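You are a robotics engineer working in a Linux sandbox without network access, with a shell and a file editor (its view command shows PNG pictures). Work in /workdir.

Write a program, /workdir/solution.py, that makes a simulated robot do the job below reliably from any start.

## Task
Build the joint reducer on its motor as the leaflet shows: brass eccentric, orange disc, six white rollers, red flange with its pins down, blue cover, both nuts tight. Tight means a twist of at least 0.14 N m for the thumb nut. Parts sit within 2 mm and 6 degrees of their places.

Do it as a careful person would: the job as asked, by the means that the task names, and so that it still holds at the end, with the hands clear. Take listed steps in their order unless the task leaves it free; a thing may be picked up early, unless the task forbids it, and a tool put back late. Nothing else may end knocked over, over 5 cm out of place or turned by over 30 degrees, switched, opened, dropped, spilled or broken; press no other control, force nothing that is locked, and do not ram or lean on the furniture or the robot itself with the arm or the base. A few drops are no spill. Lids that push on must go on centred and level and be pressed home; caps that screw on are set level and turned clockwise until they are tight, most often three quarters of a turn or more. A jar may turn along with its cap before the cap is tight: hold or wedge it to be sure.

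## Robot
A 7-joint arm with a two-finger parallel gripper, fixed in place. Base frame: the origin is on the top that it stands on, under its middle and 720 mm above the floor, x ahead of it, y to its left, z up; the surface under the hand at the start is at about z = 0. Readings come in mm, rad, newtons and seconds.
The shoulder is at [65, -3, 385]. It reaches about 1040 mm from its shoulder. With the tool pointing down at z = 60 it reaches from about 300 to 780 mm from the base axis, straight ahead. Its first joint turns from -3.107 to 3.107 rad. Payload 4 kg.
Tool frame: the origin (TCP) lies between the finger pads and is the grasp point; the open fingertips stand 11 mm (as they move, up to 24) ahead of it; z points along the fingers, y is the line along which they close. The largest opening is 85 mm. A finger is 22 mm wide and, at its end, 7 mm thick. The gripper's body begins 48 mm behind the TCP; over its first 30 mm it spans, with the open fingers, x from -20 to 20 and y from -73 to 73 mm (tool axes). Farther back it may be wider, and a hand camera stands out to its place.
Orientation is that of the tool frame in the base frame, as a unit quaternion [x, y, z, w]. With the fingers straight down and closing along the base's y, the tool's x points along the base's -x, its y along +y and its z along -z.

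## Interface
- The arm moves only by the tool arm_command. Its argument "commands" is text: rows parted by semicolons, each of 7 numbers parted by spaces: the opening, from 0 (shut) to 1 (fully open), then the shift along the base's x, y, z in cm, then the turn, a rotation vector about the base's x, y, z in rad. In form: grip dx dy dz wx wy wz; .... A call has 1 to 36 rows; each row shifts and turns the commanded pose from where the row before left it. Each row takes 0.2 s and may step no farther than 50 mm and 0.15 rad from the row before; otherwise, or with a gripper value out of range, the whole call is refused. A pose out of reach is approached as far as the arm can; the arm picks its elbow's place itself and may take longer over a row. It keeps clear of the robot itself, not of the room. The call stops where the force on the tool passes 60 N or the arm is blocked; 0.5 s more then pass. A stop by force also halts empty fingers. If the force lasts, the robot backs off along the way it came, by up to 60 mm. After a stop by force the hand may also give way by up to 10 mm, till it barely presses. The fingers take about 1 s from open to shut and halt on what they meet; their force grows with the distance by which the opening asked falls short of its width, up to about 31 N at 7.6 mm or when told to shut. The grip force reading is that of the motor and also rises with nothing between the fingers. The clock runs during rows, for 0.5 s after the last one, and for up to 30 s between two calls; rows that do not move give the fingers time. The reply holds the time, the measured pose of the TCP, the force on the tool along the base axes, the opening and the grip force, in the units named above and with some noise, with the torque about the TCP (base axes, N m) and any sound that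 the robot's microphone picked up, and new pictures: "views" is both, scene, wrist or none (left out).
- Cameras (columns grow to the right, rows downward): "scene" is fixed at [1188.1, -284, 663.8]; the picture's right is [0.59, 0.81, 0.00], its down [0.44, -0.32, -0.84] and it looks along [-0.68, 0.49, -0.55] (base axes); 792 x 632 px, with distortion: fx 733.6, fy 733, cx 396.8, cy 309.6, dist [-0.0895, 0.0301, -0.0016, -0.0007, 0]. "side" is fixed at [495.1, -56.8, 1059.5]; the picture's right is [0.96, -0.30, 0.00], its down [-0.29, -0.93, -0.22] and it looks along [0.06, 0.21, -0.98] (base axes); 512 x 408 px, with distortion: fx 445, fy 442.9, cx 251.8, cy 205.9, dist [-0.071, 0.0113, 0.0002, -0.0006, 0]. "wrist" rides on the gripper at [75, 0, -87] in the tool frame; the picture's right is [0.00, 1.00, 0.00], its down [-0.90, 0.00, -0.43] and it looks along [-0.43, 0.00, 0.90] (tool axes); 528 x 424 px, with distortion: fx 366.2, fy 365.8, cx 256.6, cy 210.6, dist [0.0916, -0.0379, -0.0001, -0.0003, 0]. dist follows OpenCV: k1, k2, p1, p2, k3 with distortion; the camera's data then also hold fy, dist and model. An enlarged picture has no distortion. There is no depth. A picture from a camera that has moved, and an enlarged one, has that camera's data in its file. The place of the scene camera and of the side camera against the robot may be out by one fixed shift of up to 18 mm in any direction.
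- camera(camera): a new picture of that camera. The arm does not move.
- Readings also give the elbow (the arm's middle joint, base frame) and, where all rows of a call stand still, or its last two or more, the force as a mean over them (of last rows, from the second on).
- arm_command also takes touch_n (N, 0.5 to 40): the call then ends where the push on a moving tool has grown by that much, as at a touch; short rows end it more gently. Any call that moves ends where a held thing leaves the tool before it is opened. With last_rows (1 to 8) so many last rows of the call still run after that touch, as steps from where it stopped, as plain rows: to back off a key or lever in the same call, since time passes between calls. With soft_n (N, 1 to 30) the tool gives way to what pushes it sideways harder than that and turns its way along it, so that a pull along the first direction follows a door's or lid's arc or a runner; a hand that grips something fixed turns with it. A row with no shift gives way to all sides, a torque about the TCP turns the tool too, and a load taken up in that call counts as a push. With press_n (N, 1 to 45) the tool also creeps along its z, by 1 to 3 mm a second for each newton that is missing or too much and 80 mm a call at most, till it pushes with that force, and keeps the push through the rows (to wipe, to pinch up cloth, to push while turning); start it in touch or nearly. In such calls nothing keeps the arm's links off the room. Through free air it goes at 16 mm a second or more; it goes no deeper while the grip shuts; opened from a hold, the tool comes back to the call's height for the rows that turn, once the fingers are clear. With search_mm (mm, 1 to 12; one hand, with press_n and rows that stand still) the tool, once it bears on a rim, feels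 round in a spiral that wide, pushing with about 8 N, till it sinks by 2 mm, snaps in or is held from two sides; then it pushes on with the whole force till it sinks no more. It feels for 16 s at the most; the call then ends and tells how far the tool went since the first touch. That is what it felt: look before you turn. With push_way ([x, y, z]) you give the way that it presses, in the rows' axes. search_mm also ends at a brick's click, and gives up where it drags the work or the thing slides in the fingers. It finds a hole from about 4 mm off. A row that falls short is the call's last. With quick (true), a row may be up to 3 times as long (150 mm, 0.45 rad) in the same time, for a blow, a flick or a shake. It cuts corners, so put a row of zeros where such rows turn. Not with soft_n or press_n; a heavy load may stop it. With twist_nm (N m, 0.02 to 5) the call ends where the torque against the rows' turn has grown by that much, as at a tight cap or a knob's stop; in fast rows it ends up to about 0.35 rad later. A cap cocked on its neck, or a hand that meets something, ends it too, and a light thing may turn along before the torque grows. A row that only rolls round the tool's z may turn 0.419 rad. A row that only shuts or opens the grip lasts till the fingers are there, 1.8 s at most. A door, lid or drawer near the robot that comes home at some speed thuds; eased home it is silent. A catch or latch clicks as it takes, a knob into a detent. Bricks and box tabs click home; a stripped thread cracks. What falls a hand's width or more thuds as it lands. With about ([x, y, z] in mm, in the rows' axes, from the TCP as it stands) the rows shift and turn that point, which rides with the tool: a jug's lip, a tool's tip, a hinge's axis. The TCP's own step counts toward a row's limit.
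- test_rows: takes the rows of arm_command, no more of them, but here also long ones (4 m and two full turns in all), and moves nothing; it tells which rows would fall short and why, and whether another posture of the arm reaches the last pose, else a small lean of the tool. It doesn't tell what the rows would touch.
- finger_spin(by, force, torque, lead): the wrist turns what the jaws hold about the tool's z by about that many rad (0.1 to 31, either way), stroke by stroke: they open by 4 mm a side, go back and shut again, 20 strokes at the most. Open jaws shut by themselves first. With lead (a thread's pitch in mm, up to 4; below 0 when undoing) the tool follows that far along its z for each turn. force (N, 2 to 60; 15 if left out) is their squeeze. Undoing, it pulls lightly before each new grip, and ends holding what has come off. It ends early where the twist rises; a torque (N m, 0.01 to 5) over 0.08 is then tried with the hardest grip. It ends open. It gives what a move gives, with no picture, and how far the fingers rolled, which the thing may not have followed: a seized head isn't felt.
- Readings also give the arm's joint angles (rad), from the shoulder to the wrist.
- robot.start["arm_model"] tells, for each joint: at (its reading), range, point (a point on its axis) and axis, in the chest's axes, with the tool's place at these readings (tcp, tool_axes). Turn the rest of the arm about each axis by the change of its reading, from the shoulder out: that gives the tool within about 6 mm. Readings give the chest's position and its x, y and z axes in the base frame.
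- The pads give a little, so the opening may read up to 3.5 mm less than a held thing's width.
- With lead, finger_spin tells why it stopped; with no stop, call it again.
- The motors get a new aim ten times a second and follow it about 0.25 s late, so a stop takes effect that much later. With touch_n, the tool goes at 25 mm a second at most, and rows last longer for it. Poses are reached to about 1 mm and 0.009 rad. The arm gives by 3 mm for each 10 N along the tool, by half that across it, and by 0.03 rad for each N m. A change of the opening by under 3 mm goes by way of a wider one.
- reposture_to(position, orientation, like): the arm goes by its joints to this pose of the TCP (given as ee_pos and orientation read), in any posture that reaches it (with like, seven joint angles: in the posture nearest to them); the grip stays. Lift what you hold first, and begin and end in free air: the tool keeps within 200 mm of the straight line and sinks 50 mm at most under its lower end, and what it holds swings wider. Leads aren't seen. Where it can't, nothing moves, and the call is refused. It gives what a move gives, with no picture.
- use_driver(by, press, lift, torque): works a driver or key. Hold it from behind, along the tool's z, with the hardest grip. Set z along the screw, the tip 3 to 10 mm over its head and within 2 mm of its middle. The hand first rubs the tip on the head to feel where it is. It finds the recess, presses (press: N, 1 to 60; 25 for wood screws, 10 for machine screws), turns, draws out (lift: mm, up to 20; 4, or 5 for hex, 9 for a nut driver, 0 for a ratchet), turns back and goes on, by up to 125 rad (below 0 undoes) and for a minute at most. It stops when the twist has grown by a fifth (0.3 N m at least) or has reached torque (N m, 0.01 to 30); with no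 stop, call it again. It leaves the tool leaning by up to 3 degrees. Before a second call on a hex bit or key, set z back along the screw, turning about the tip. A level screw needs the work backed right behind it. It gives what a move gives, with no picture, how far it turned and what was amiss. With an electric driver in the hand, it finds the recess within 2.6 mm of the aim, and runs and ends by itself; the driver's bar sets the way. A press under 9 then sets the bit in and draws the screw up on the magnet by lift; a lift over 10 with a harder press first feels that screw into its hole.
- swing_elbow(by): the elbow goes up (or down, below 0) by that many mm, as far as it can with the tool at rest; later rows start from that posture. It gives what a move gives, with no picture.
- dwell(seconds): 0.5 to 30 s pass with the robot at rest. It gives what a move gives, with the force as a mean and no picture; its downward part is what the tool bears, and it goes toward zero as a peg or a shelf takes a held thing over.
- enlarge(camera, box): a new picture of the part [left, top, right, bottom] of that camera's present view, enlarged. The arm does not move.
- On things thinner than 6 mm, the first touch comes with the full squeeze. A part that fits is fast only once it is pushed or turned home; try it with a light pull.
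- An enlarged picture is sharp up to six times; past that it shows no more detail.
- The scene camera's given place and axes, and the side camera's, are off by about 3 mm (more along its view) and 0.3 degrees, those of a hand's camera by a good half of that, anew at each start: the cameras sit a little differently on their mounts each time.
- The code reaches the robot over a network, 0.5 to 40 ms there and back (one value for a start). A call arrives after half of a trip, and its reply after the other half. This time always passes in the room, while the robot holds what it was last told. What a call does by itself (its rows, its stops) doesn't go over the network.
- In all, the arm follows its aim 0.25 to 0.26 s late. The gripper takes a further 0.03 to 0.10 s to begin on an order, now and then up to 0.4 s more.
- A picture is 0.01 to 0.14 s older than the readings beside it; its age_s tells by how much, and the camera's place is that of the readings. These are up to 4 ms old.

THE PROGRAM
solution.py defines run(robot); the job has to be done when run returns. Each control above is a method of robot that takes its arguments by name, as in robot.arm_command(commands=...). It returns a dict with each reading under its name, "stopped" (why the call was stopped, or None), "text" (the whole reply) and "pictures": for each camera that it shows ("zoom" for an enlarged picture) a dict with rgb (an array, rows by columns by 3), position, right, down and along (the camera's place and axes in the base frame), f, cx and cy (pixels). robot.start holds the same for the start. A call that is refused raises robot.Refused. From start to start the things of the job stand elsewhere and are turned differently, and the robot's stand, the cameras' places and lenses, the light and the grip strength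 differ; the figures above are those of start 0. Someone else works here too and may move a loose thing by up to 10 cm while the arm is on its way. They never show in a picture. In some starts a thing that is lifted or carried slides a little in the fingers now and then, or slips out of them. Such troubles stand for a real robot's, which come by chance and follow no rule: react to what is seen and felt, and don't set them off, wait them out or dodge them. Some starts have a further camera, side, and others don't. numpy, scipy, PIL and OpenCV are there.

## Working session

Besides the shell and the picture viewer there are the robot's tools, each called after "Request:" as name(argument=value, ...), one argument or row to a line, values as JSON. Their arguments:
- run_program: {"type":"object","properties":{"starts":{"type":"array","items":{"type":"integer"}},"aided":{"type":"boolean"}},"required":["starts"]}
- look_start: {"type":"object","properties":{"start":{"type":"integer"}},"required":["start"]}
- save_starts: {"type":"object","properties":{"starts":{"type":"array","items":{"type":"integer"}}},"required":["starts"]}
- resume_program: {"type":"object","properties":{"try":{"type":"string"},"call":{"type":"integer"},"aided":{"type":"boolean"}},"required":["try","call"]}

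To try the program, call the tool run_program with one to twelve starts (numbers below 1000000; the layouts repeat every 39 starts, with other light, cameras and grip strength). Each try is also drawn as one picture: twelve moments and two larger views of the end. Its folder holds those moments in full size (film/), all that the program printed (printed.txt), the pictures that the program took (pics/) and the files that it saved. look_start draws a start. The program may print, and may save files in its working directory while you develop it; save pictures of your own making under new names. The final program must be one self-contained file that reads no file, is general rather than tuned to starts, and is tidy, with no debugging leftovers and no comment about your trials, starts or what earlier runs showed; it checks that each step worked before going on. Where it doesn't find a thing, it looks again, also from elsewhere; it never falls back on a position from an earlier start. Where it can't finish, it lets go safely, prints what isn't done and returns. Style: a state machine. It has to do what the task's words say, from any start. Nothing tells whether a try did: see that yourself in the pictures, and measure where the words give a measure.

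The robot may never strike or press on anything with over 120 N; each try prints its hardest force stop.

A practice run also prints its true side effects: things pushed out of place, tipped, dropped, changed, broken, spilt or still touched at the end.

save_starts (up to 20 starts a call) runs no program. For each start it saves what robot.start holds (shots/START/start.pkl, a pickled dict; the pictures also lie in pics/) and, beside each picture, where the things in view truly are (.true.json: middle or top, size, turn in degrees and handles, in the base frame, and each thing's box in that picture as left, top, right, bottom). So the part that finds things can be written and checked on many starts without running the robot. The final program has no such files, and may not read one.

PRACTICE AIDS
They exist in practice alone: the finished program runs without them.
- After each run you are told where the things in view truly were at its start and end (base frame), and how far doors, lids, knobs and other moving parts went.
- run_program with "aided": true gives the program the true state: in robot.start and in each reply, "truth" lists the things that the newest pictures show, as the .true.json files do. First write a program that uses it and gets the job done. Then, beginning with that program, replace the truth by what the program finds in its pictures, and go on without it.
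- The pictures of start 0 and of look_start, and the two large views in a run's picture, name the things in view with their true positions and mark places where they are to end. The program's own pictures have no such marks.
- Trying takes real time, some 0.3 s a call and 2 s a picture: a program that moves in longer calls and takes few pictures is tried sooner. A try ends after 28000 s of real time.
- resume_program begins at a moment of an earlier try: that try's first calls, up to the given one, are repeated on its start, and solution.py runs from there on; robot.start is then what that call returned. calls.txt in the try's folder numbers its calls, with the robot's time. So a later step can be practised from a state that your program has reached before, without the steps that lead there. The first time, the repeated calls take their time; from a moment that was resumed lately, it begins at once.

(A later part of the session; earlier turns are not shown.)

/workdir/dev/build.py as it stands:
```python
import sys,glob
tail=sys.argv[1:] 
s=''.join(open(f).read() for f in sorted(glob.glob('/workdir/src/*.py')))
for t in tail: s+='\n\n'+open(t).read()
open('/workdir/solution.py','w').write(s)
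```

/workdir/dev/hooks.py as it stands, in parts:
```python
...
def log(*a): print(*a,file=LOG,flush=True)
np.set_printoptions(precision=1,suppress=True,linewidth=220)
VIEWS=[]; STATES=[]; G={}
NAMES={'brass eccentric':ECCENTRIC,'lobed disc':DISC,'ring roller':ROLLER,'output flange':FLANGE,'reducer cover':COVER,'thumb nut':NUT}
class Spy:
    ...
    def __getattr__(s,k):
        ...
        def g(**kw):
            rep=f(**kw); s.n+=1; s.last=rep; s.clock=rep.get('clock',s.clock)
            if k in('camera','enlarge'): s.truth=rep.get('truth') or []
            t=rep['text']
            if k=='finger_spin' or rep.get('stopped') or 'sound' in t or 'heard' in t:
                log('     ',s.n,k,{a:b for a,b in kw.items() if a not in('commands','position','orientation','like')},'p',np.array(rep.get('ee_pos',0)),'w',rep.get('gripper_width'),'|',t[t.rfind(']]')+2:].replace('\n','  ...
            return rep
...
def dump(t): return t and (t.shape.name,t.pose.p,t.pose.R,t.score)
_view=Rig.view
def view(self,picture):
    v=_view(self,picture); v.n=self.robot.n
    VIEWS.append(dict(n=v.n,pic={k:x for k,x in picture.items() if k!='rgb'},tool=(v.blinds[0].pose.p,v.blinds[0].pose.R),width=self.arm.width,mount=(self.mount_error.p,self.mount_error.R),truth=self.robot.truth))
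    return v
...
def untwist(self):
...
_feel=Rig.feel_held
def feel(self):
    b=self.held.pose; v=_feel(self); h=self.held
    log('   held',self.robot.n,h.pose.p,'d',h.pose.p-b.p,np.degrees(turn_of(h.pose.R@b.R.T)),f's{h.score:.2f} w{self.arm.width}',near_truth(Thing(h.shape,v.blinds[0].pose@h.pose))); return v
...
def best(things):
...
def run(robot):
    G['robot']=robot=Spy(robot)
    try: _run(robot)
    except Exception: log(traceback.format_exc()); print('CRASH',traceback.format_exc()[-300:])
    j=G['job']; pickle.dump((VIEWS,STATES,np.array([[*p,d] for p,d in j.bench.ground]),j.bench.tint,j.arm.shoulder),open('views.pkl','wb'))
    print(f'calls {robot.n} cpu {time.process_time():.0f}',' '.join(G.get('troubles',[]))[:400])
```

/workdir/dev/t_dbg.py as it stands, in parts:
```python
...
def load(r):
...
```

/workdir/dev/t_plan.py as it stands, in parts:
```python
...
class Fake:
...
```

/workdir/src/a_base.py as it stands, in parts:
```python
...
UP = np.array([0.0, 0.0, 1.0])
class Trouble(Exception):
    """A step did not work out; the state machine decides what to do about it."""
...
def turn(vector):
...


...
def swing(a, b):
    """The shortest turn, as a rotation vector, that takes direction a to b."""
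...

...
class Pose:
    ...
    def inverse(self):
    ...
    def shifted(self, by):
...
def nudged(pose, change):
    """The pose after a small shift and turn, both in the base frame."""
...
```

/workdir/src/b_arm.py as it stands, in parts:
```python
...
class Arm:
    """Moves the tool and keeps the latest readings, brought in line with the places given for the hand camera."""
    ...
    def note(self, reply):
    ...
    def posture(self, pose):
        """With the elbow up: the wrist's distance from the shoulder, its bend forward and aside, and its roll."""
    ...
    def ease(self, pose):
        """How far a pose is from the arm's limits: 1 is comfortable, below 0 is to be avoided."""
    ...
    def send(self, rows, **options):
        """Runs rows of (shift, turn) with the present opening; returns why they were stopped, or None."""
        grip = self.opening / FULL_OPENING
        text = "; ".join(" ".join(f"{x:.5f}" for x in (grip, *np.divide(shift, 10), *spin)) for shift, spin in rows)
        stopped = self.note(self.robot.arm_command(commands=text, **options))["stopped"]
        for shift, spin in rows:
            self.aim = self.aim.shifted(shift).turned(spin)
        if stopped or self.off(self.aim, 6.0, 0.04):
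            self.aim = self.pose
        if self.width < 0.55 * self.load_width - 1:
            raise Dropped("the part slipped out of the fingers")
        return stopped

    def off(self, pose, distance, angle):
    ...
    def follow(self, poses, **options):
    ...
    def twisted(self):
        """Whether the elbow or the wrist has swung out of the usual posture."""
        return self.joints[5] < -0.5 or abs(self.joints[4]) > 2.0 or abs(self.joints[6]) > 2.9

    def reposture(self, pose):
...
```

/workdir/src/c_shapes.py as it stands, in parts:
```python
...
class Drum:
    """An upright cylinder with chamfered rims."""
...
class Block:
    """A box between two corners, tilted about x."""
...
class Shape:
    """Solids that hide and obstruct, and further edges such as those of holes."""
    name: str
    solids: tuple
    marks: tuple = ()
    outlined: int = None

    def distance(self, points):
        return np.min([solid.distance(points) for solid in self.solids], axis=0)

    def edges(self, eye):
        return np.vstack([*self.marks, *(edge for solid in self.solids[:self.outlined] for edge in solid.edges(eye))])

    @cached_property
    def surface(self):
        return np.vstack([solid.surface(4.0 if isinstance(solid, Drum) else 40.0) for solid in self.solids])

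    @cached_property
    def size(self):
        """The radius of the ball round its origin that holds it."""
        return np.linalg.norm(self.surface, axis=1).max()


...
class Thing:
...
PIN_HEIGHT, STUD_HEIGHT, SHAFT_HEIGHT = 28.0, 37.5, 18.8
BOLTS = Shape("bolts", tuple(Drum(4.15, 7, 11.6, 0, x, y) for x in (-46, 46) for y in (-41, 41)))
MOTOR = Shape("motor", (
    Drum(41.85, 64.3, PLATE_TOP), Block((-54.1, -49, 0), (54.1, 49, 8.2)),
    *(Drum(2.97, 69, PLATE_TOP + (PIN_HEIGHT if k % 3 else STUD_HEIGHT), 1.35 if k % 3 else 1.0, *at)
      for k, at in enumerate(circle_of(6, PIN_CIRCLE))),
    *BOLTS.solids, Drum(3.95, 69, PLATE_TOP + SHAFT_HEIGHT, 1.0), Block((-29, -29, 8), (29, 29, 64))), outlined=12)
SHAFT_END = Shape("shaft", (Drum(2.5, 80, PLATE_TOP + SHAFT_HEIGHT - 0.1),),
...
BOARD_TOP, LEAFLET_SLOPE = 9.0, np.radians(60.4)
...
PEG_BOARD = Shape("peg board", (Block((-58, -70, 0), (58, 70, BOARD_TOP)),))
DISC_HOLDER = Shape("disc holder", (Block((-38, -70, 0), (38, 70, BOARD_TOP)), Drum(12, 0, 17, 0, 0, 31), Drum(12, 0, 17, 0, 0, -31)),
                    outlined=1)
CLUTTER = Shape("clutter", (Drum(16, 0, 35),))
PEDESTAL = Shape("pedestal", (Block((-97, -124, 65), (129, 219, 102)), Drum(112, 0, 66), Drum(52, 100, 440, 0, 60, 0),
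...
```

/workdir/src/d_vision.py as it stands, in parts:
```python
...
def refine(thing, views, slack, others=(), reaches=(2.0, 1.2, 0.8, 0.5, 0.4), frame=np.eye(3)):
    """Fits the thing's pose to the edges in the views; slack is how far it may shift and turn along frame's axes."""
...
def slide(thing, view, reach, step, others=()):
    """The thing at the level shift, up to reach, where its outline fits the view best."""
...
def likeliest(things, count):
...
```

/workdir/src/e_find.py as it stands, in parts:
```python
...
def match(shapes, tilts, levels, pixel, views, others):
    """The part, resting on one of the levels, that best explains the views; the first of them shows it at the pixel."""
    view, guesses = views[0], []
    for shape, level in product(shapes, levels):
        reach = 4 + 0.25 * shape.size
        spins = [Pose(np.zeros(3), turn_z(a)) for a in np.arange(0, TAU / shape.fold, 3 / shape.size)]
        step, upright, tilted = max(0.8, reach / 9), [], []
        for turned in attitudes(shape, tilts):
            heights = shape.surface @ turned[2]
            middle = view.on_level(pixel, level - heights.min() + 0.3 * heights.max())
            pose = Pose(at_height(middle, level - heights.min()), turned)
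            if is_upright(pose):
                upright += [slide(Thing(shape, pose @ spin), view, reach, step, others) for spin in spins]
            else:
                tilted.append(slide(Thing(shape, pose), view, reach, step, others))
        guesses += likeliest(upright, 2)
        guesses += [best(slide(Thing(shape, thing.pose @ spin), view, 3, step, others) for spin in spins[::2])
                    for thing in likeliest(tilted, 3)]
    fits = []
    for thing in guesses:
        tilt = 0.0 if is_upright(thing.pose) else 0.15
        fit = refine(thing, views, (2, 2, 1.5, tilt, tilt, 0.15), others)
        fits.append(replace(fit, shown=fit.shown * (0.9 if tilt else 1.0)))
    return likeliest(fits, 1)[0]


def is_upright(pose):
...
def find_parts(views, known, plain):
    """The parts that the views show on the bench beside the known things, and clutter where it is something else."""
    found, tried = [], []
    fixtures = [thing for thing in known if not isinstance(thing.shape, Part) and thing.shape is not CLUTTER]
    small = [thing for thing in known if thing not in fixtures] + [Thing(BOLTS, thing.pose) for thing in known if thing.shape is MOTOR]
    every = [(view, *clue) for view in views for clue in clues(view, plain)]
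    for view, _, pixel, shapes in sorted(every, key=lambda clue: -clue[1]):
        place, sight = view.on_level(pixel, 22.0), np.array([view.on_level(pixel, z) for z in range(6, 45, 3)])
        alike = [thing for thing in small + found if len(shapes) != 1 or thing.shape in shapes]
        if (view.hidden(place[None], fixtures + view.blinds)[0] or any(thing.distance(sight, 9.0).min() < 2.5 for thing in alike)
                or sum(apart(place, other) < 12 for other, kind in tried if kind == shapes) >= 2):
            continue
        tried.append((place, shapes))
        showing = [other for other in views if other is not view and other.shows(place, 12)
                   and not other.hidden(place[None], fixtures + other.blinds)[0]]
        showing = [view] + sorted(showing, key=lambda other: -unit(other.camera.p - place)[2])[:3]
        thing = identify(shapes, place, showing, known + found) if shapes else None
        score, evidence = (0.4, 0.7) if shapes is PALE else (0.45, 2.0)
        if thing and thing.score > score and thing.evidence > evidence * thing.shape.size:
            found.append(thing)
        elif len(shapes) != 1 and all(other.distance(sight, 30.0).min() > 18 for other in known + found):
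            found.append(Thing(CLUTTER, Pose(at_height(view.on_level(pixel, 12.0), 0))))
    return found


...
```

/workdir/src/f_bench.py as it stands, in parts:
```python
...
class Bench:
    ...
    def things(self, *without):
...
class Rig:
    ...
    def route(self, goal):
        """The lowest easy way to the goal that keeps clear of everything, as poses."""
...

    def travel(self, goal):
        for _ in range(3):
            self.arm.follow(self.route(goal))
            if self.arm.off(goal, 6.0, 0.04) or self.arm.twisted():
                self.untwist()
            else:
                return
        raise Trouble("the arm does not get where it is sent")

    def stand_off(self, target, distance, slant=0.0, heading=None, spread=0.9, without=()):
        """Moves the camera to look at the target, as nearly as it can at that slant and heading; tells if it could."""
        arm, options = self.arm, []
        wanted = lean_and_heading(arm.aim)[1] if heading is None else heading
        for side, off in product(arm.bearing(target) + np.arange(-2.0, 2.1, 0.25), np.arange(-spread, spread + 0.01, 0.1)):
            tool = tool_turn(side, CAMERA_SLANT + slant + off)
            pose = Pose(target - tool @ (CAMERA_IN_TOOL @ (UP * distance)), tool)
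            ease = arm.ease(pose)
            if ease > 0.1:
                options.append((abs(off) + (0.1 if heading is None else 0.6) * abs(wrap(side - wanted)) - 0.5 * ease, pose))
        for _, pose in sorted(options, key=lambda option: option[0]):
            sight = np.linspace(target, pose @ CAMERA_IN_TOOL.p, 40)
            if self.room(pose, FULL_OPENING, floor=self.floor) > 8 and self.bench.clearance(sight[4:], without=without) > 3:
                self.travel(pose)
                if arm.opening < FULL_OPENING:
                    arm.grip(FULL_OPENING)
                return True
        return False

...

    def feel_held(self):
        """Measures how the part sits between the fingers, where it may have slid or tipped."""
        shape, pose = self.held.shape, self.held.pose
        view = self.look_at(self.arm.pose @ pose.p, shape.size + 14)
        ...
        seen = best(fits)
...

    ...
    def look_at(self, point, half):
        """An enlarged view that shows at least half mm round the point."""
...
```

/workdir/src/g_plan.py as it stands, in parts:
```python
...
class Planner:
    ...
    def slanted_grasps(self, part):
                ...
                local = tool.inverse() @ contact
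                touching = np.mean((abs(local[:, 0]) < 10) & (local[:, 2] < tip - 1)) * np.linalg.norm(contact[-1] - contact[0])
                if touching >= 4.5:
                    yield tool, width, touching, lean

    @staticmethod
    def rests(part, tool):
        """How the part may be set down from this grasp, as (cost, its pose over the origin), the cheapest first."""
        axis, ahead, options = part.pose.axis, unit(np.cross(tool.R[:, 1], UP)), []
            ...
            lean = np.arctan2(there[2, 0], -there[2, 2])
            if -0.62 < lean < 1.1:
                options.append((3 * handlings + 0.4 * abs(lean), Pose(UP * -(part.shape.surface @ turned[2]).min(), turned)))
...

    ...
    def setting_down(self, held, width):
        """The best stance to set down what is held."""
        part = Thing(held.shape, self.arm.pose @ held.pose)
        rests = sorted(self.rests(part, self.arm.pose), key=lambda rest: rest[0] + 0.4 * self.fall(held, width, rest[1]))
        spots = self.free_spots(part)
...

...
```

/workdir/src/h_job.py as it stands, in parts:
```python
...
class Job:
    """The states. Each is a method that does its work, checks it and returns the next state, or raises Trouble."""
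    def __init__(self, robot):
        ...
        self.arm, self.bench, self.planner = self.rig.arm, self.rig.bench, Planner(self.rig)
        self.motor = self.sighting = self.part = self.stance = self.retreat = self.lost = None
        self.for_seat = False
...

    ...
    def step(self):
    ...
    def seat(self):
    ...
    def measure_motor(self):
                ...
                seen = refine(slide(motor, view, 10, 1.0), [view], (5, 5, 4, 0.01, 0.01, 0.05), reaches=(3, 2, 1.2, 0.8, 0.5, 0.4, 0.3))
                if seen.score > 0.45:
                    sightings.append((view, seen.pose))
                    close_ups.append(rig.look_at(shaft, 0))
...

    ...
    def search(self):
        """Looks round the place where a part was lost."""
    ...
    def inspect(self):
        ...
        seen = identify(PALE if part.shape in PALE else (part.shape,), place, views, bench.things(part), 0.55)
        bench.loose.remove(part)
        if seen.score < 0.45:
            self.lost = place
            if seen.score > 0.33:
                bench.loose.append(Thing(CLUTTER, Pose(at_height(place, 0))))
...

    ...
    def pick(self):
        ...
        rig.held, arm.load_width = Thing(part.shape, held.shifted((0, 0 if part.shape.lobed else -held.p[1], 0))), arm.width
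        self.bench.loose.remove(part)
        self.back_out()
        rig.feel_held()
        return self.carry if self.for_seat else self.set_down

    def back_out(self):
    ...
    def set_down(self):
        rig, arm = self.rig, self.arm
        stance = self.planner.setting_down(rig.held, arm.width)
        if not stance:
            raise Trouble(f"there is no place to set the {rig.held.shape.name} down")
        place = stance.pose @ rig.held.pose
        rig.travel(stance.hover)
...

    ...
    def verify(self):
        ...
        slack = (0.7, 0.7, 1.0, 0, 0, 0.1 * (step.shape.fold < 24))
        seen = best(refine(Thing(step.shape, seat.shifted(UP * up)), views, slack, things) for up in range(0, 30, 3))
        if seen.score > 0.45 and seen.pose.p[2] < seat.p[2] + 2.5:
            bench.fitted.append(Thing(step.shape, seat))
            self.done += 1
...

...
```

```bash
cd /workdir && cat > dev/digest.py <<'E'
import sys,re,glob,numpy as np
for d in sorted(sum((glob.glob(f'/workdir/runs/{a}*') for a in sys.argv[1:]),[])):
    L=open(d+'/log.txt').read().split('\n'); print('##',d[14:])
    S={'ident':[],'held':[],'verify':[]}; spins=[]; ins=[]
    for i,l in enumerate(L):
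        w=l.split()
        if not w: continue
        if w[0]=='ident': S['ident'].append(re.search(r'([a-z])[a-z]+\[.*?\]t\d+s(-?\d+)',l).expand(r'\1\2'))
        elif w[0]=='held':
            m=re.search(r'd \[(.*?)\] \[(.*?)\] s(-?[\d.]+)',l); dd=np.array(m[1].split(),float); rr=np.array(m[2].split(),float); S['held'].append(float(m[3]))
            if np.abs(dd).max()>1.6 or np.abs(rr).max()>2.5 or float(m[3])<0.42: print('  ',l.strip()[:130],'<',[x for x in L[i:i+9] if re.match(r'\d+-',x)][0][:24])
        elif w[0]=='verify': S['verify'].append(re.search(r's(-?[\d.]+) \[',l)[1][2:])
        elif 'finger_spin' in l: spins.append(re.search(r'rolled: ([-\d.]+)',l)[1][:4]+('!' if 'twist' in l else '?'+l.split('stopped')[1][:60]+'? ' if 'stopped' in l else ''))
        elif 'search_mm' in l: ins.append(w[0]+':'+l.split('|')[1].strip()[18:34])
        elif '!!!' in l or 'UNTWIST' in l or 'Traceback' in l or ('arm_command' in l and 'as much as was asked' not in l and 'left the tool' not in l): print('  ',l.strip()[:170])
        elif w[0]=='stock' and i>4: print('  ',l.strip()[:150])
    print('   ident',' '.join(S['ident']),'| held min %.2f'%min(S['held'],default=0),'| ver',' '.join(S['verify']),'| spin',' '.join(spins),'| srch',' '.join(ins))
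E
python3 dev/digest.py 016_start0 016_start27 016_start5; grep finger_spin runs/016_start0/log.txt | head -2 | cut -c1-250; grep -A1 "screw" runs/016_start0/log.txt | cut -c1-150
```

```text
## 016_start0
   UNTWIST [526.5 209.9 148.7] [ 0.8  0.8  0.6  1.6 -0.5  0.8  0. ]
   held 139 [-1.4 -0.2 28.5] d [-1.2 -0.2  2. ] [-0.1  0.8 -0. ] s0.55 w13.9 err[ 0.5 -2.  -1.7] truetilt 0 < 137-141 [3] carry 3s 
   held 167 [-2.6 -0.2 29. ] d [-1.5 -0.2  1.8] [0.1 0.8 0. ] s0.51 w13.2 err[-0.9 -0.7 -1. ] truetilt 1 < 156-167 [4] pick 1s 
   stock + nut[684 261  33]t147s45  -
   stock +   - roll[536 247   7]t86s41
   ident e79 d82 r71 r65 r62 r69 r73 r69 r73 r71 r71 f68 c84 c83 n53 n57 | held min 0.45 | ver 73 77 72 75 71 70 70 64 68 73 55 62 | spin 15.1 15.7 6.49! 13.7 15.7 7.85! | srch 118:it sank and bear 347:it sank and bear
## 016_start27
   UNTWIST [426.8 217.2  77.6] [ 3.1 -1.6  1.6  1.9  1.6  1.7 -2.8]
   stock + nut[ 310 -165   36]t153s43  -
   ident e80 d83 d83 r69 r66 r72 r62 r62 r69 r71 r71 r71 f67 f68 c76 c85 n61 n69 n59 | held min 0.54 | ver 79 79 66 71 69 61 59 69 67 76 64 64 | spin 14.8 15.7 6.96! 16.5 15.7 5.16! | srch 225:it sank and bear 403:it sank and bear 530:it sank and bear
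## 016_start5
   40-44 [0] inspect 2s !!! Trouble: there is no eccentric where one was seen
   stock + ecce[507 300   8]t89s64  -
   154-155 [2] set_down 0s !!! Dropped: the part slipped out of the fingers
   UNTWIST [607.5  69.6  82.8] [ 0.5  1.   0.6  1.5 -0.7  0.9 -0.1]
   stock + roll[674  23   7]t91s75  -
   217-224 [4] pick 0s !!! Dropped: the part slipped out of the fingers
   stock + roll[674  23   6]t91s76  -
   held 416 [ 0.4 -0.  28.3] d [ 0.6 -0.  -1.8] [-0.3 -0.1  0. ] s0.66 w21.7 err[-1.2 -0.2  1.4] truetilt 0 < 406-416 [8] pick 1s 
   stock +   - roll[285 259  10]t66s53
   ident e28 e69 e84 d83 d82 r72 r72 r69 r73 r67 r67 r71 r71 r72 r72 f77 f68 c78 n59 n61 | held min 0.50 | ver 76 75 71 71 69 68 65 63 66 71 57 59 | spin 14.8 15.7 6.96! 14.4 15.7 6.96! | srch 425:it sank and bear 450:it sank and bear
      425 finger_spin {'by': 30, 'torque': 0.2, 'lead': 1.0} p [491.4 205.2 144.5] w 37.6 |  fingers rolled: 15.184 strokes: 6
      426 finger_spin {'by': 30, 'torque': 0.2, 'lead': 1.0} p [492.4 205.2 142. ] w 37.6 |  fingers rolled: 15.708 strokes: 6
424-427 [10] screw 0s 
   verify [-0.2 -0.1  0.9] yaw-0.0 s0.55 [55, 55, 16, 24, 21, 16, 7, 2, 2, 0] err[ 0.1 -0.9  0.9] truetilt 0
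--
454-457 [11] screw 0s 
   verify [-0.7  0.2  1.8] yaw-0.0 s0.62 [60, 62, 51, 21, 17, 16, 13, 6, 1, 0] err[ 0.7 -1.2  1.8] truetilt 0
```

View /workdir/runs/016_start27/film.png

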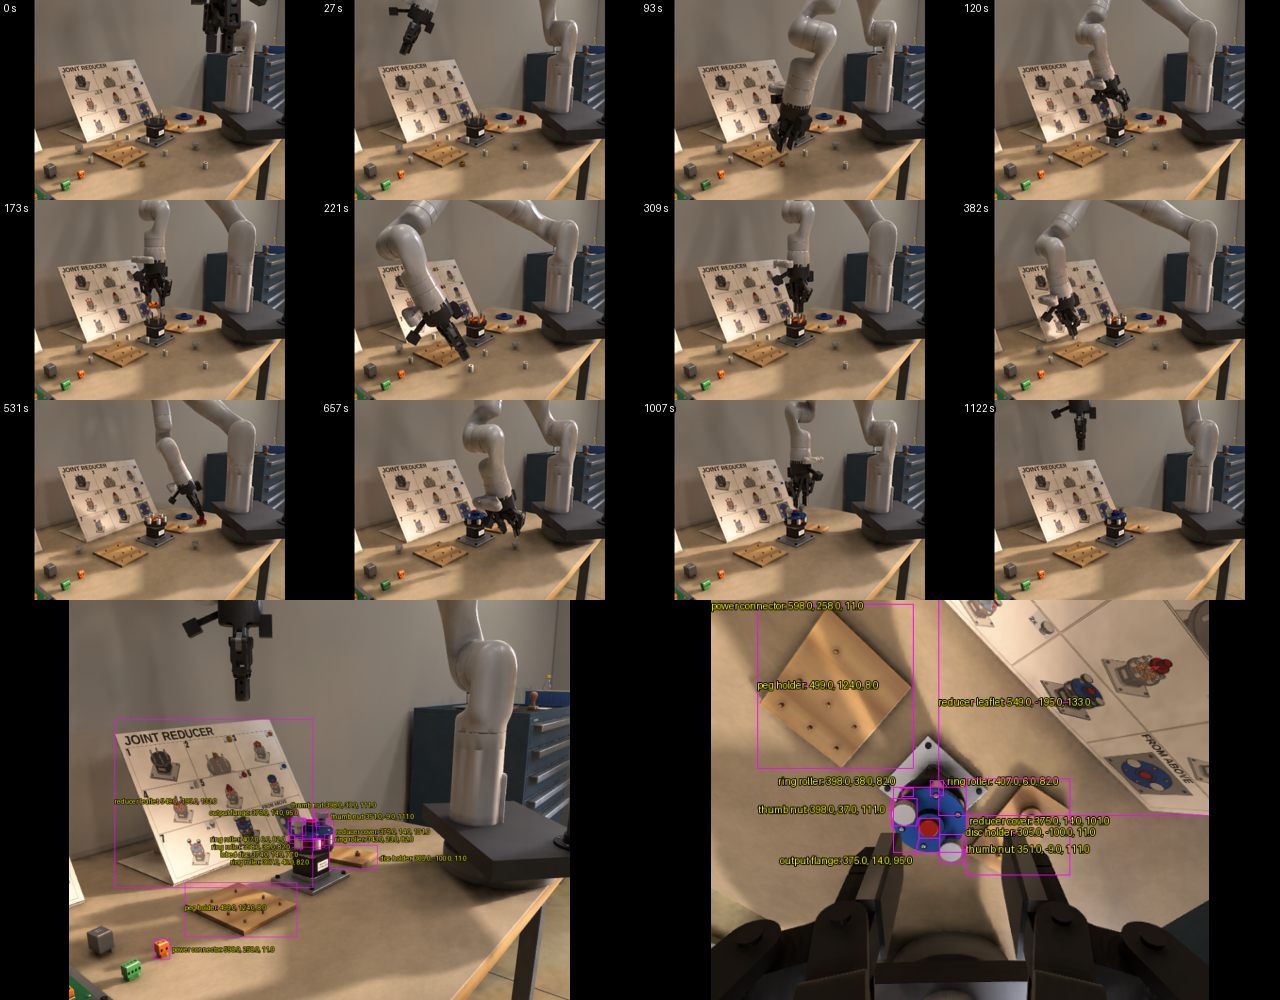

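```bash
cd /workdir && grep -B4 -A3 UNTWIST runs/016_start0/log.txt runs/016_start27/log.txt | cut -c14-200; sed -n 38,60p runs/016_start27/calls.txt | cut -c1-200; sed -n 137,142p runs/016_start0/calls.txt | cut -c1-200; python3 - <<'E'
import pickle,numpy as np
np.set_printoptions(precision=2,suppress=True,linewidth=200)
V,S,*_=pickle.load(open('/workdir/runs/016_start27/views.pkl','rb'))
for v in V:
    if 36<=v['n']<=52: p,R=v['tool']; print(v['n'],p,R[:,2],R[:,0])
E
```

```text
t0/log.txt-67-73 [1] inspect 1s 
t0/log.txt-73-73 [1] plan 1s seat=True lean0 m1.75 w54 o63 h[ 2.5 -0.  16.9]
t0/log.txt-   held 83 [ 2.2  0.2 16.2] d [-0.2  0.3 -0.2] [ 0.2 -0.7 -0.1] s0.68 w54.5 err[ 1.7 -0.8  0.3] truetilt 1
t0/log.txt-73-83 [1] pick 1s 
t0/log.txt:   UNTWIST [526.5 209.9 148.7] [ 0.8  0.8  0.6  1.6 -0.5  0.8  0. ]
t0/log.txt-   held 88 [ 2.2  0.1 16.2] d [-0.  -0.   0.1] [ 0.1 -0.   0.1] s0.66 w54.5 err[ 1.6 -1.4  0.3] truetilt 1
t0/log.txt-83-88 [1] carry 1s 
t0/log.txt-88-94 [1] insert 0s [ 0.3 -0.1  0.1]

t27/log.txt-3-12 [0] measure_motor 2s 
t27/log.txt-   stock + cove[ 217 -240    9]t0s90 flan[ 159 -136   20]t0s78 disc[ 332 -119   22]t0s82 ecce[432 206   6]t0s75 nut[249 113  13]t0s75 nut[635 104  13]t0s77 roll[251 242  11]t0
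t27/log.txt-12-40 [0] survey 31s moto[376  14   0]t0s100 leaf[ 479 -128    0]t0s69 peg [499 124   0]t0s81 disc[ 306 -100    0]t0s77 ground2168
t27/log.txt-40-40 [0] choose 0s ecce[432 206   6]t0s75
t27/log.txt:   UNTWIST [426.8 217.2  77.6] [ 3.1 -1.6  1.6  1.9  1.6  1.7 -2.8]
t27/log.txt-   ident [47, 42] ecce[432 206   6]t0s80 d [-0.4  0.6 -0.2] err[ 0.8  0.2 -0.3] truetilt 0
t27/log.txt-40-48 [0] inspect 1s 
t27/log.txt-48-48 [0] plan 0s seat=True lean15 m1.59 w18 o27 h[ 0.  0. 24.]
38 40.8 s enlarge
39 40.9 s enlarge
40 41.0 s enlarge
41 72.9 s arm_command
42 73.0 s enlarge
43 76.3 s arm_command
44 78.4 s arm_command
45 87.1 s reposture_to
46 90.7 s arm_command
47 90.7 s enlarge
48 91.1 s camera
49 93.3 s arm_command
50 96.5 s arm_command
51 96.5 s enlarge
52 98.7 s arm_command
53 99.8 s arm_command
54 100.6 s arm_command
55 101.3 s arm_command
56 102.4 s arm_command
57 103.8 s arm_command
58 103.8 s enlarge
59 107.0 s arm_command
60 107.0 s enlarge
137 213.0 s enlarge
138 217.2 s arm_command
139 217.2 s enlarge
140 225.3 s arm_command
141 225.3 s enlarge
142 226.4 s arm_command
36 [ 257.83 -221.5   331.11] [ 0.22 -0.25 -0.94] [ 0.63 -0.7   0.34]
38 [ 488.58 -192.89  330.03] [ 0.39 -0.18 -0.9 ] [ 0.83 -0.37  0.43]
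39 [ 488.75 -192.72  330.48] [ 0.39 -0.18 -0.9 ] [ 0.83 -0.36  0.43]
40 [ 488.26 -192.67  330.29] [ 0.39 -0.18 -0.9 ] [ 0.83 -0.37  0.43]
42 [462.95 186.74  72.93] [-0.39  0.21 -0.9 ] [ 0.79 -0.43 -0.44]
47 [419.54 226.17  80.34] [ 0.19 -0.28 -0.94] [ 0.51 -0.79  0.34]
48 [419.4  226.04  80.06] [ 0.19 -0.28 -0.94] [ 0.51 -0.79  0.34]
51 [438.76 206.34  82.72] [-0.25 -0.03 -0.97] [ 0.96  0.11 -0.26]
```

```bash
cd /workdir && cat > dev/ed.py <<'E'
def sub(path,a,b):
    path='/workdir/'+path if '/' in path else __import__('glob').glob(f'/workdir/src/{path}_*.py')[0]
    s=open(path).read(); assert s.count(a)==1,(path,a,s.count(a)); open(path,'w').write(s.replace(a,b))
def between(path,a,b,new):
    path='/workdir/'+path if '/' in path else __import__('glob').glob(f'/workdir/src/{path}_*.py')[0]
    s=open(path).read(); i=s.index(a); j=s.index(b,i) if b else len(s); open(path,'w').write(s[:i]+new+s[j:])
E
cd dev && python3 - <<'E'
from ed import *
sub('b','''        if stopped or self.off(self.aim, 6.0, 0.04):
''','''        if not stopped and self.off(self.aim, 4.0, 0.03):
            self.note(self.robot.dwell(seconds=1.0))
        if stopped or self.off(self.aim, 8.0, 0.06):
''')
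sub('b','''        return self.joints[5] < -0.5 or abs(self.joints[4]) > 2.0 or abs(self.joints[6]) > 2.9
''','''        return self.joints[5] < -0.5 or np.any(abs(self.joints[[2, 4, 6]]) > (1.3, 2.0, 2.9))
''')
between('f','    def travel(self','    def stand_off','''    def travel(self, goal):
        for attempt in range(4):
            self.arm.follow(self.route(goal))
            arrived = not self.arm.off(goal, 8.0, 0.06)
            if self.arm.twisted() or (attempt and not arrived):
                self.untwist()
            elif arrived:
                return
        raise Trouble("the arm does not get where it is sent")

''')
between('f','    def feel_held','    def view(self','''    def feel_held(self, carried=True):
        """Measures how the part sits between the fingers: off their middle when just gripped, slid or tipped when carried."""
        shape, pose = self.held.shape, self.held.pose
        view = self.look_at(self.arm.pose @ pose.p, shape.size + 14)
        tool, spin = view.blinds[0].pose, 0.03 * (shape.fold < 24)
        if carried:
            frame = turn(swing(tool.axis, -UP)) @ tool.R
            guesses = [nudged(tool @ pose, np.array([0, 0, -slid, *(tipped * tool.R[:, 1])]))
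                       for slid, tipped in product((0, 2, 4, 6, 9), (0, -0.15, 0.15))]
            fits = [refine(Thing(shape, guess), [view], (0.15, 0.3, 1.5, 0.005, 0.04, spin), frame=frame) for guess in guesses]
            seen = best([fits[0]] + [replace(fit, score=fit.score - 0.05) for fit in fits[1:]])
        else:
            seen = refine(Thing(shape, tool @ pose), [view], (1.0, 0.5, 0.2, 0.005, 0.01, spin), frame=tool.R)
        self.held = Thing(shape, tool.inverse() @ seen.pose, seen.score)
        return view

''')
sub('c','''BOLTS = Shape("bolts", tuple(Drum(4.15, 7, 11.6, 0, x, y) for x in (-46, 46) for y in (-41, 41)))
''','')
sub('c','''    *BOLTS.solids, Drum(3.95''','''    *(Drum(4.15, 7, 11.6, 0, x, y) for x in (-46, 46) for y in (-41, 41)),
    Drum(3.95''')
sub('c','''    @cached_property
    def size(self):''','''    @cached_property
    def knobs(self):
        """Its pins, posts and bolts, which may be taken for small parts."""
        return Shape("knobs", tuple(solid for solid in self.solids if isinstance(solid, Drum) and solid.radius < 13))

    @cached_property
    def size(self):''')
between('c','DISC_HOLDER = ','CLUTTER = ','''DISC_HOLDER = Shape("disc holder", (Block((-38, -70, 0), (38, 70, BOARD_TOP)),
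                                    *(Drum(radius, 0, top, 0, 0, y) for radius, top in ((12, 17), (5, 22)) for y in (-31, 31))), outlined=1)
''')
sub('e','''    small = [thing for thing in known if thing not in fixtures] + [Thing(BOLTS, thing.pose) for thing in known if thing.shape is MOTOR]
''','''    small = [thing for thing in known if thing not in fixtures]
    small += [Thing(thing.shape.knobs, thing.pose) for thing in fixtures if thing.shape.knobs.solids]
''')
sub('e','''                tilted.append(slide(Thing(shape, pose), view, reach, step, others))''','''                tilted.append(slide(Thing(shape, pose), view, reach, max(step, 1.3), others))''')
sub('g','''    def rests(part, tool):
        """How the part may be set down from this grasp, as (cost, its pose over the origin), the cheapest first."""''','''    def rests(part, tool, leeway=0.0):
        """How the part may be set down from this grasp, as (cost, its pose over the origin), the cheapest first."""''')
sub('g','if -0.62 < lean < 1.1:','if -0.62 - leeway < lean < 1.1 + leeway:')
sub('g','self.rests(part, self.arm.pose), key','self.rests(part, self.arm.pose, 0.15), key')
sub('g','''                touching = np.mean((abs(local[:, 0]) < 10) & (local[:, 2] < tip - 1)) * np.linalg.norm(contact[-1] - contact[0])
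                if touching >= 4.5:
''','''                inside = np.minimum(11.5 - abs(local[:, 0]), tip - local[:, 2])
                touching = np.clip(inside / 3, 0, 1).mean() * np.linalg.norm(contact[-1] - contact[0])
                if touching >= 4.0 and inside.max() > 2.8:
''')
sub('h','''        self.bench.loose.remove(part)
        self.back_out()
        rig.feel_held()
''','''        self.bench.loose.remove(part)
        self.origin = stance
        rig.feel_held(carried=False)
        self.back_out()
''')
sub('h','self.stance = self.retreat =','self.stance = self.origin = self.retreat =')
sub('h','''        stance = self.planner.setting_down(rig.held, arm.width)
        if not stance:
            raise Trouble(f"there is no place to set the {rig.held.shape.name} down")
''','''        stance = self.planner.setting_down(rig.held, arm.width) or self.origin
''')
between('h','        seen = best(refine(Thing(step.shape, seat.shifted','            bench.fitted.append','''        seated, *raised = (refine(Thing(step.shape, seat.shifted(UP * up)), views, slack, things) for up in (0, *range(5, 32, 3)))
        seen = best([seated] + [replace(thing, score=thing.score - 0.08) for thing in raised])
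        if seen.score > 0.4 and seen.pose.p[2] < seat.p[2] + 3.5:
''')
sub('h','''        if seen.score > 0.45:
            bench.loose.append(seen)''','''        if seen.score > 0.4:
            bench.loose.append(seen)''')
sub('h','''        bench.loose.remove(part)
        if seen.score < 0.45:''','''        bench.loose.remove(part)
        if not is_upright(part.pose):
            seen = likeliest([seen, refine(part, views, (2, 2, 1.5, 0.15, 0.15, 0.15), bench.things())], 1)[0]
        if seen.score < 0.45:''')
sub('dev/hooks.py','''            t=rep['text']
''','''            t=rep['text']
            if 'joint angles' in rep and k not in('camera','enlarge'): TRACE.append((s.n,rep['ee_pos'],rep['orientation'],rep['joint angles'],rep['gripper_width'],kw.get('commands'),time.time()))
''')
sub('dev/hooks.py','VIEWS=[];','VIEWS=[]; TRACE=[];')
sub('dev/hooks.py','''def feel(self):
    b=self.held.pose; v=_feel(self);''','''def feel(self,**kw):
    b=self.held.pose; v=_feel(self,**kw);''')
sub('dev/hooks.py','''    print(f'calls''','''    pickle.dump(TRACE,open('trace.pkl','wb'))
    print(f'calls''')
E
cd .. && cat > dev/x_stop.py <<'E'
Job.plan=lambda self:None
E
python3 dev/build.py dev/hooks.py dev/x_stop.py
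```

```text
(no output)
```

Request:
run_program(
  starts=[27],
)

```text
start 27: the program ran to its end; ended at 83 s after 48 calls; force stops 0; side effects: none; picture: runs/017_start27/film.png
truly, at the start (base frame, mm): brass eccentric middle [431.0, 206.0, 6.0], turned -175.0 degrees; lobed disc middle [332.0, -117.0, 22.0], turned -110.0 degrees; ring roller middle [477.0, -1.0, 10.0], turned -39.0 degrees; ring roller middle [585.0, 173.0, 10.0], turned -106.0 degrees; ring roller middle [529.0, -11.0, 10.0], turned -118.0 degrees; ring roller middle [407.0, 56.0, 18.0], turned 10.0 degrees; ring roller middle [354.0, 148.0, 10.0], turned -53.0 degrees; ring roller middle [250.0, 242.0, 10.0], turned -148.0 degrees; output flange middle [158.0, -136.0, 20.0], turned 112.0 degrees; reducer cover middle [216.0, -240.0, 9.0], turned -43.0 degrees; thumb nut middle [248.0, 113.0, 13.0], turned 73.0 degrees; thumb nut middle [634.0, 103.0, 13.0], turned -144.0 degrees
truly, at the end (base frame, mm): brass eccentric middle [431.0, 206.0, 6.0], turned -175.0 degrees; lobed disc middle [332.0, -117.0, 22.0], turned -110.0 degrees; ring roller middle [477.0, -1.0, 10.0], turned -39.0 degrees; ring roller middle [585.0, 173.0, 10.0], turned -106.0 degrees; ring roller middle [529.0, -11.0, 10.0], turned -118.0 degrees; ring roller middle [407.0, 56.0, 18.0], turned 10.0 degrees; ring roller middle [354.0, 148.0, 10.0], turned -53.0 degrees; ring roller middle [250.0, 242.0, 10.0], turned -148.0 degrees; output flange middle [158.0, -136.0, 20.0], turned 112.0 degrees; reducer cover middle [216.0, -240.0, 9.0], turned -43.0 degrees; thumb nut middle [248.0, 113.0, 13.0], turned 73.0 degrees; thumb nut middle [634.0, 103.0, 13.0], turned -144.0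 degrees; peg holder middle [499.0, 124.0, 8.0], turned -135.0 degrees; power connector middle [598.0, 258.0, 11.0], turned -140.0 degrees; motor connector middle [626.0, 308.0, 11.0], turned -132.0 degrees; plug-in relay middle [682.0, 244.0, 17.0], turned -129.0 degrees
Not done: eccentric, disc, roller, roller, roller, roller, roller, roller, flange, cover, nut, nut
calls 48 cpu 36
```

```bash
cd /workdir && cat > dev/t_trace.py <<'E'
from t_plan import *
r=sys.argv[1]; arm=Arm(Fake(int(r.split('start')[1])%39)); T=pickle.load(open(f'/workdir/runs/{r}/trace.pkl','rb'))
for n,p,q,j,w,c,t in T:
    if int(sys.argv[2])<=n<=int(sys.argv[3]):
        P=Pose(np.array(p),Rotation.from_quat(q).as_matrix()); print(n,np.round(p),np.array(j),np.array(arm.posture(P)),round(arm.ease(P),2),c and c.count(';')+1,round(t-T[0][-1]))
E
python3 dev/t_trace.py 017_start27 0 50
```

```text
1 [389. 100. 339.] [ 0.72 -0.07  0.41  2.23  0.05  0.64 -0.05] [342.     0.63   0.     0.01] 1.0 24 0
4 [379.  15. 169.] [ 0.41  0.48  0.48  2.25 -0.47  0.5   0.49] [334.38   0.45   0.    -0.  ] 0.82 6 8
7 [375.  19. 171.] [ 0.04  0.45 -0.02  2.25  0.02  0.44  1.71] [330.41   0.44  -0.     1.73] 0.81 14 14
10 [374.   9. 171.] [ 0.73  0.6   0.98  2.29 -0.85  0.68 -0.81] [327.29   0.43   0.    -1.73] 0.78 26 23
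13 [378.  12. 333.] [ 1.08 -0.22  0.9   2.3   0.34  0.66 -0.35] [321.56   0.62   0.01   0.03] 1.0 16 30
17 [605.  21. 329.] [ 0.64  0.45  0.85  1.8  -0.65  0.68  0.58] [470.45   0.56   0.     0.01] 1.0 7 36
21 [466. 230. 331.] [ 1.17  0.23  0.8   2.04 -0.41  0.53  0.41] [403.4    0.49   0.     0.01] 0.93 9 43
25 [235. 234. 331.] [ 1.61 -0.23  0.55  2.36  0.27  0.65 -0.32] [302.21   0.62  -0.01  -0.02] 0.96 8 49
29 [214.   4. 316.] [ 1.1  -0.49  0.65  2.44  0.35  1.09 -0.62] [277.62   0.99   0.     0.03] 0.16 10 55
33 [ 258. -222.  331.] [ 0.62 -0.5   1.    2.35  0.75  0.88 -0.89] [306.61   0.63   0.01   0.02] 1.0 10 61
37 [ 487. -193.  330.] [ 1.7  -0.47  1.81  2.04  0.89  0.71 -0.79] [405.43   0.49  -0.01  -0.01] 0.94 8 67
38 [ 487. -195.  380.] [ 1.58 -0.44  1.65  1.93  0.76  0.85 -0.67] [435.96   0.67  -0.     0.  ] 1.0 2 68
39 [ 488. -195.  380.] [-0.09  0.43  0.52  1.44 -0.21  1.33  0.19] [561.12   1.31  -0.    -0.01] 1.0 None 73
40 [ 488. -192.  330.] [-0.03  0.2   0.47  2.03 -0.26  0.5   0.26] [403.02   0.48   0.01   0.03] 0.9 5 76
44 [462. 188.  73.] [ 0.36  1.01  0.22  1.53 -0.55  1.06 -0.32] [537.55   0.93   0.34  -0.48] 1.0 14 130
46 [418. 225.  79.] [ 1.3   0.99  0.76  1.93 -0.55  0.53 -1.29] [433.51   0.44  -0.35  -2.41] 0.57 11 135
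```

```bash
cd /workdir && wc -l src/*.py
```

```text
  111 src/a_base.py
  145 src/b_arm.py
  271 src/c_shapes.py
  180 src/d_vision.py
  239 src/e_find.py
  173 src/f_bench.py
  184 src/g_plan.py
  316 src/h_job.py
 1619 total
```

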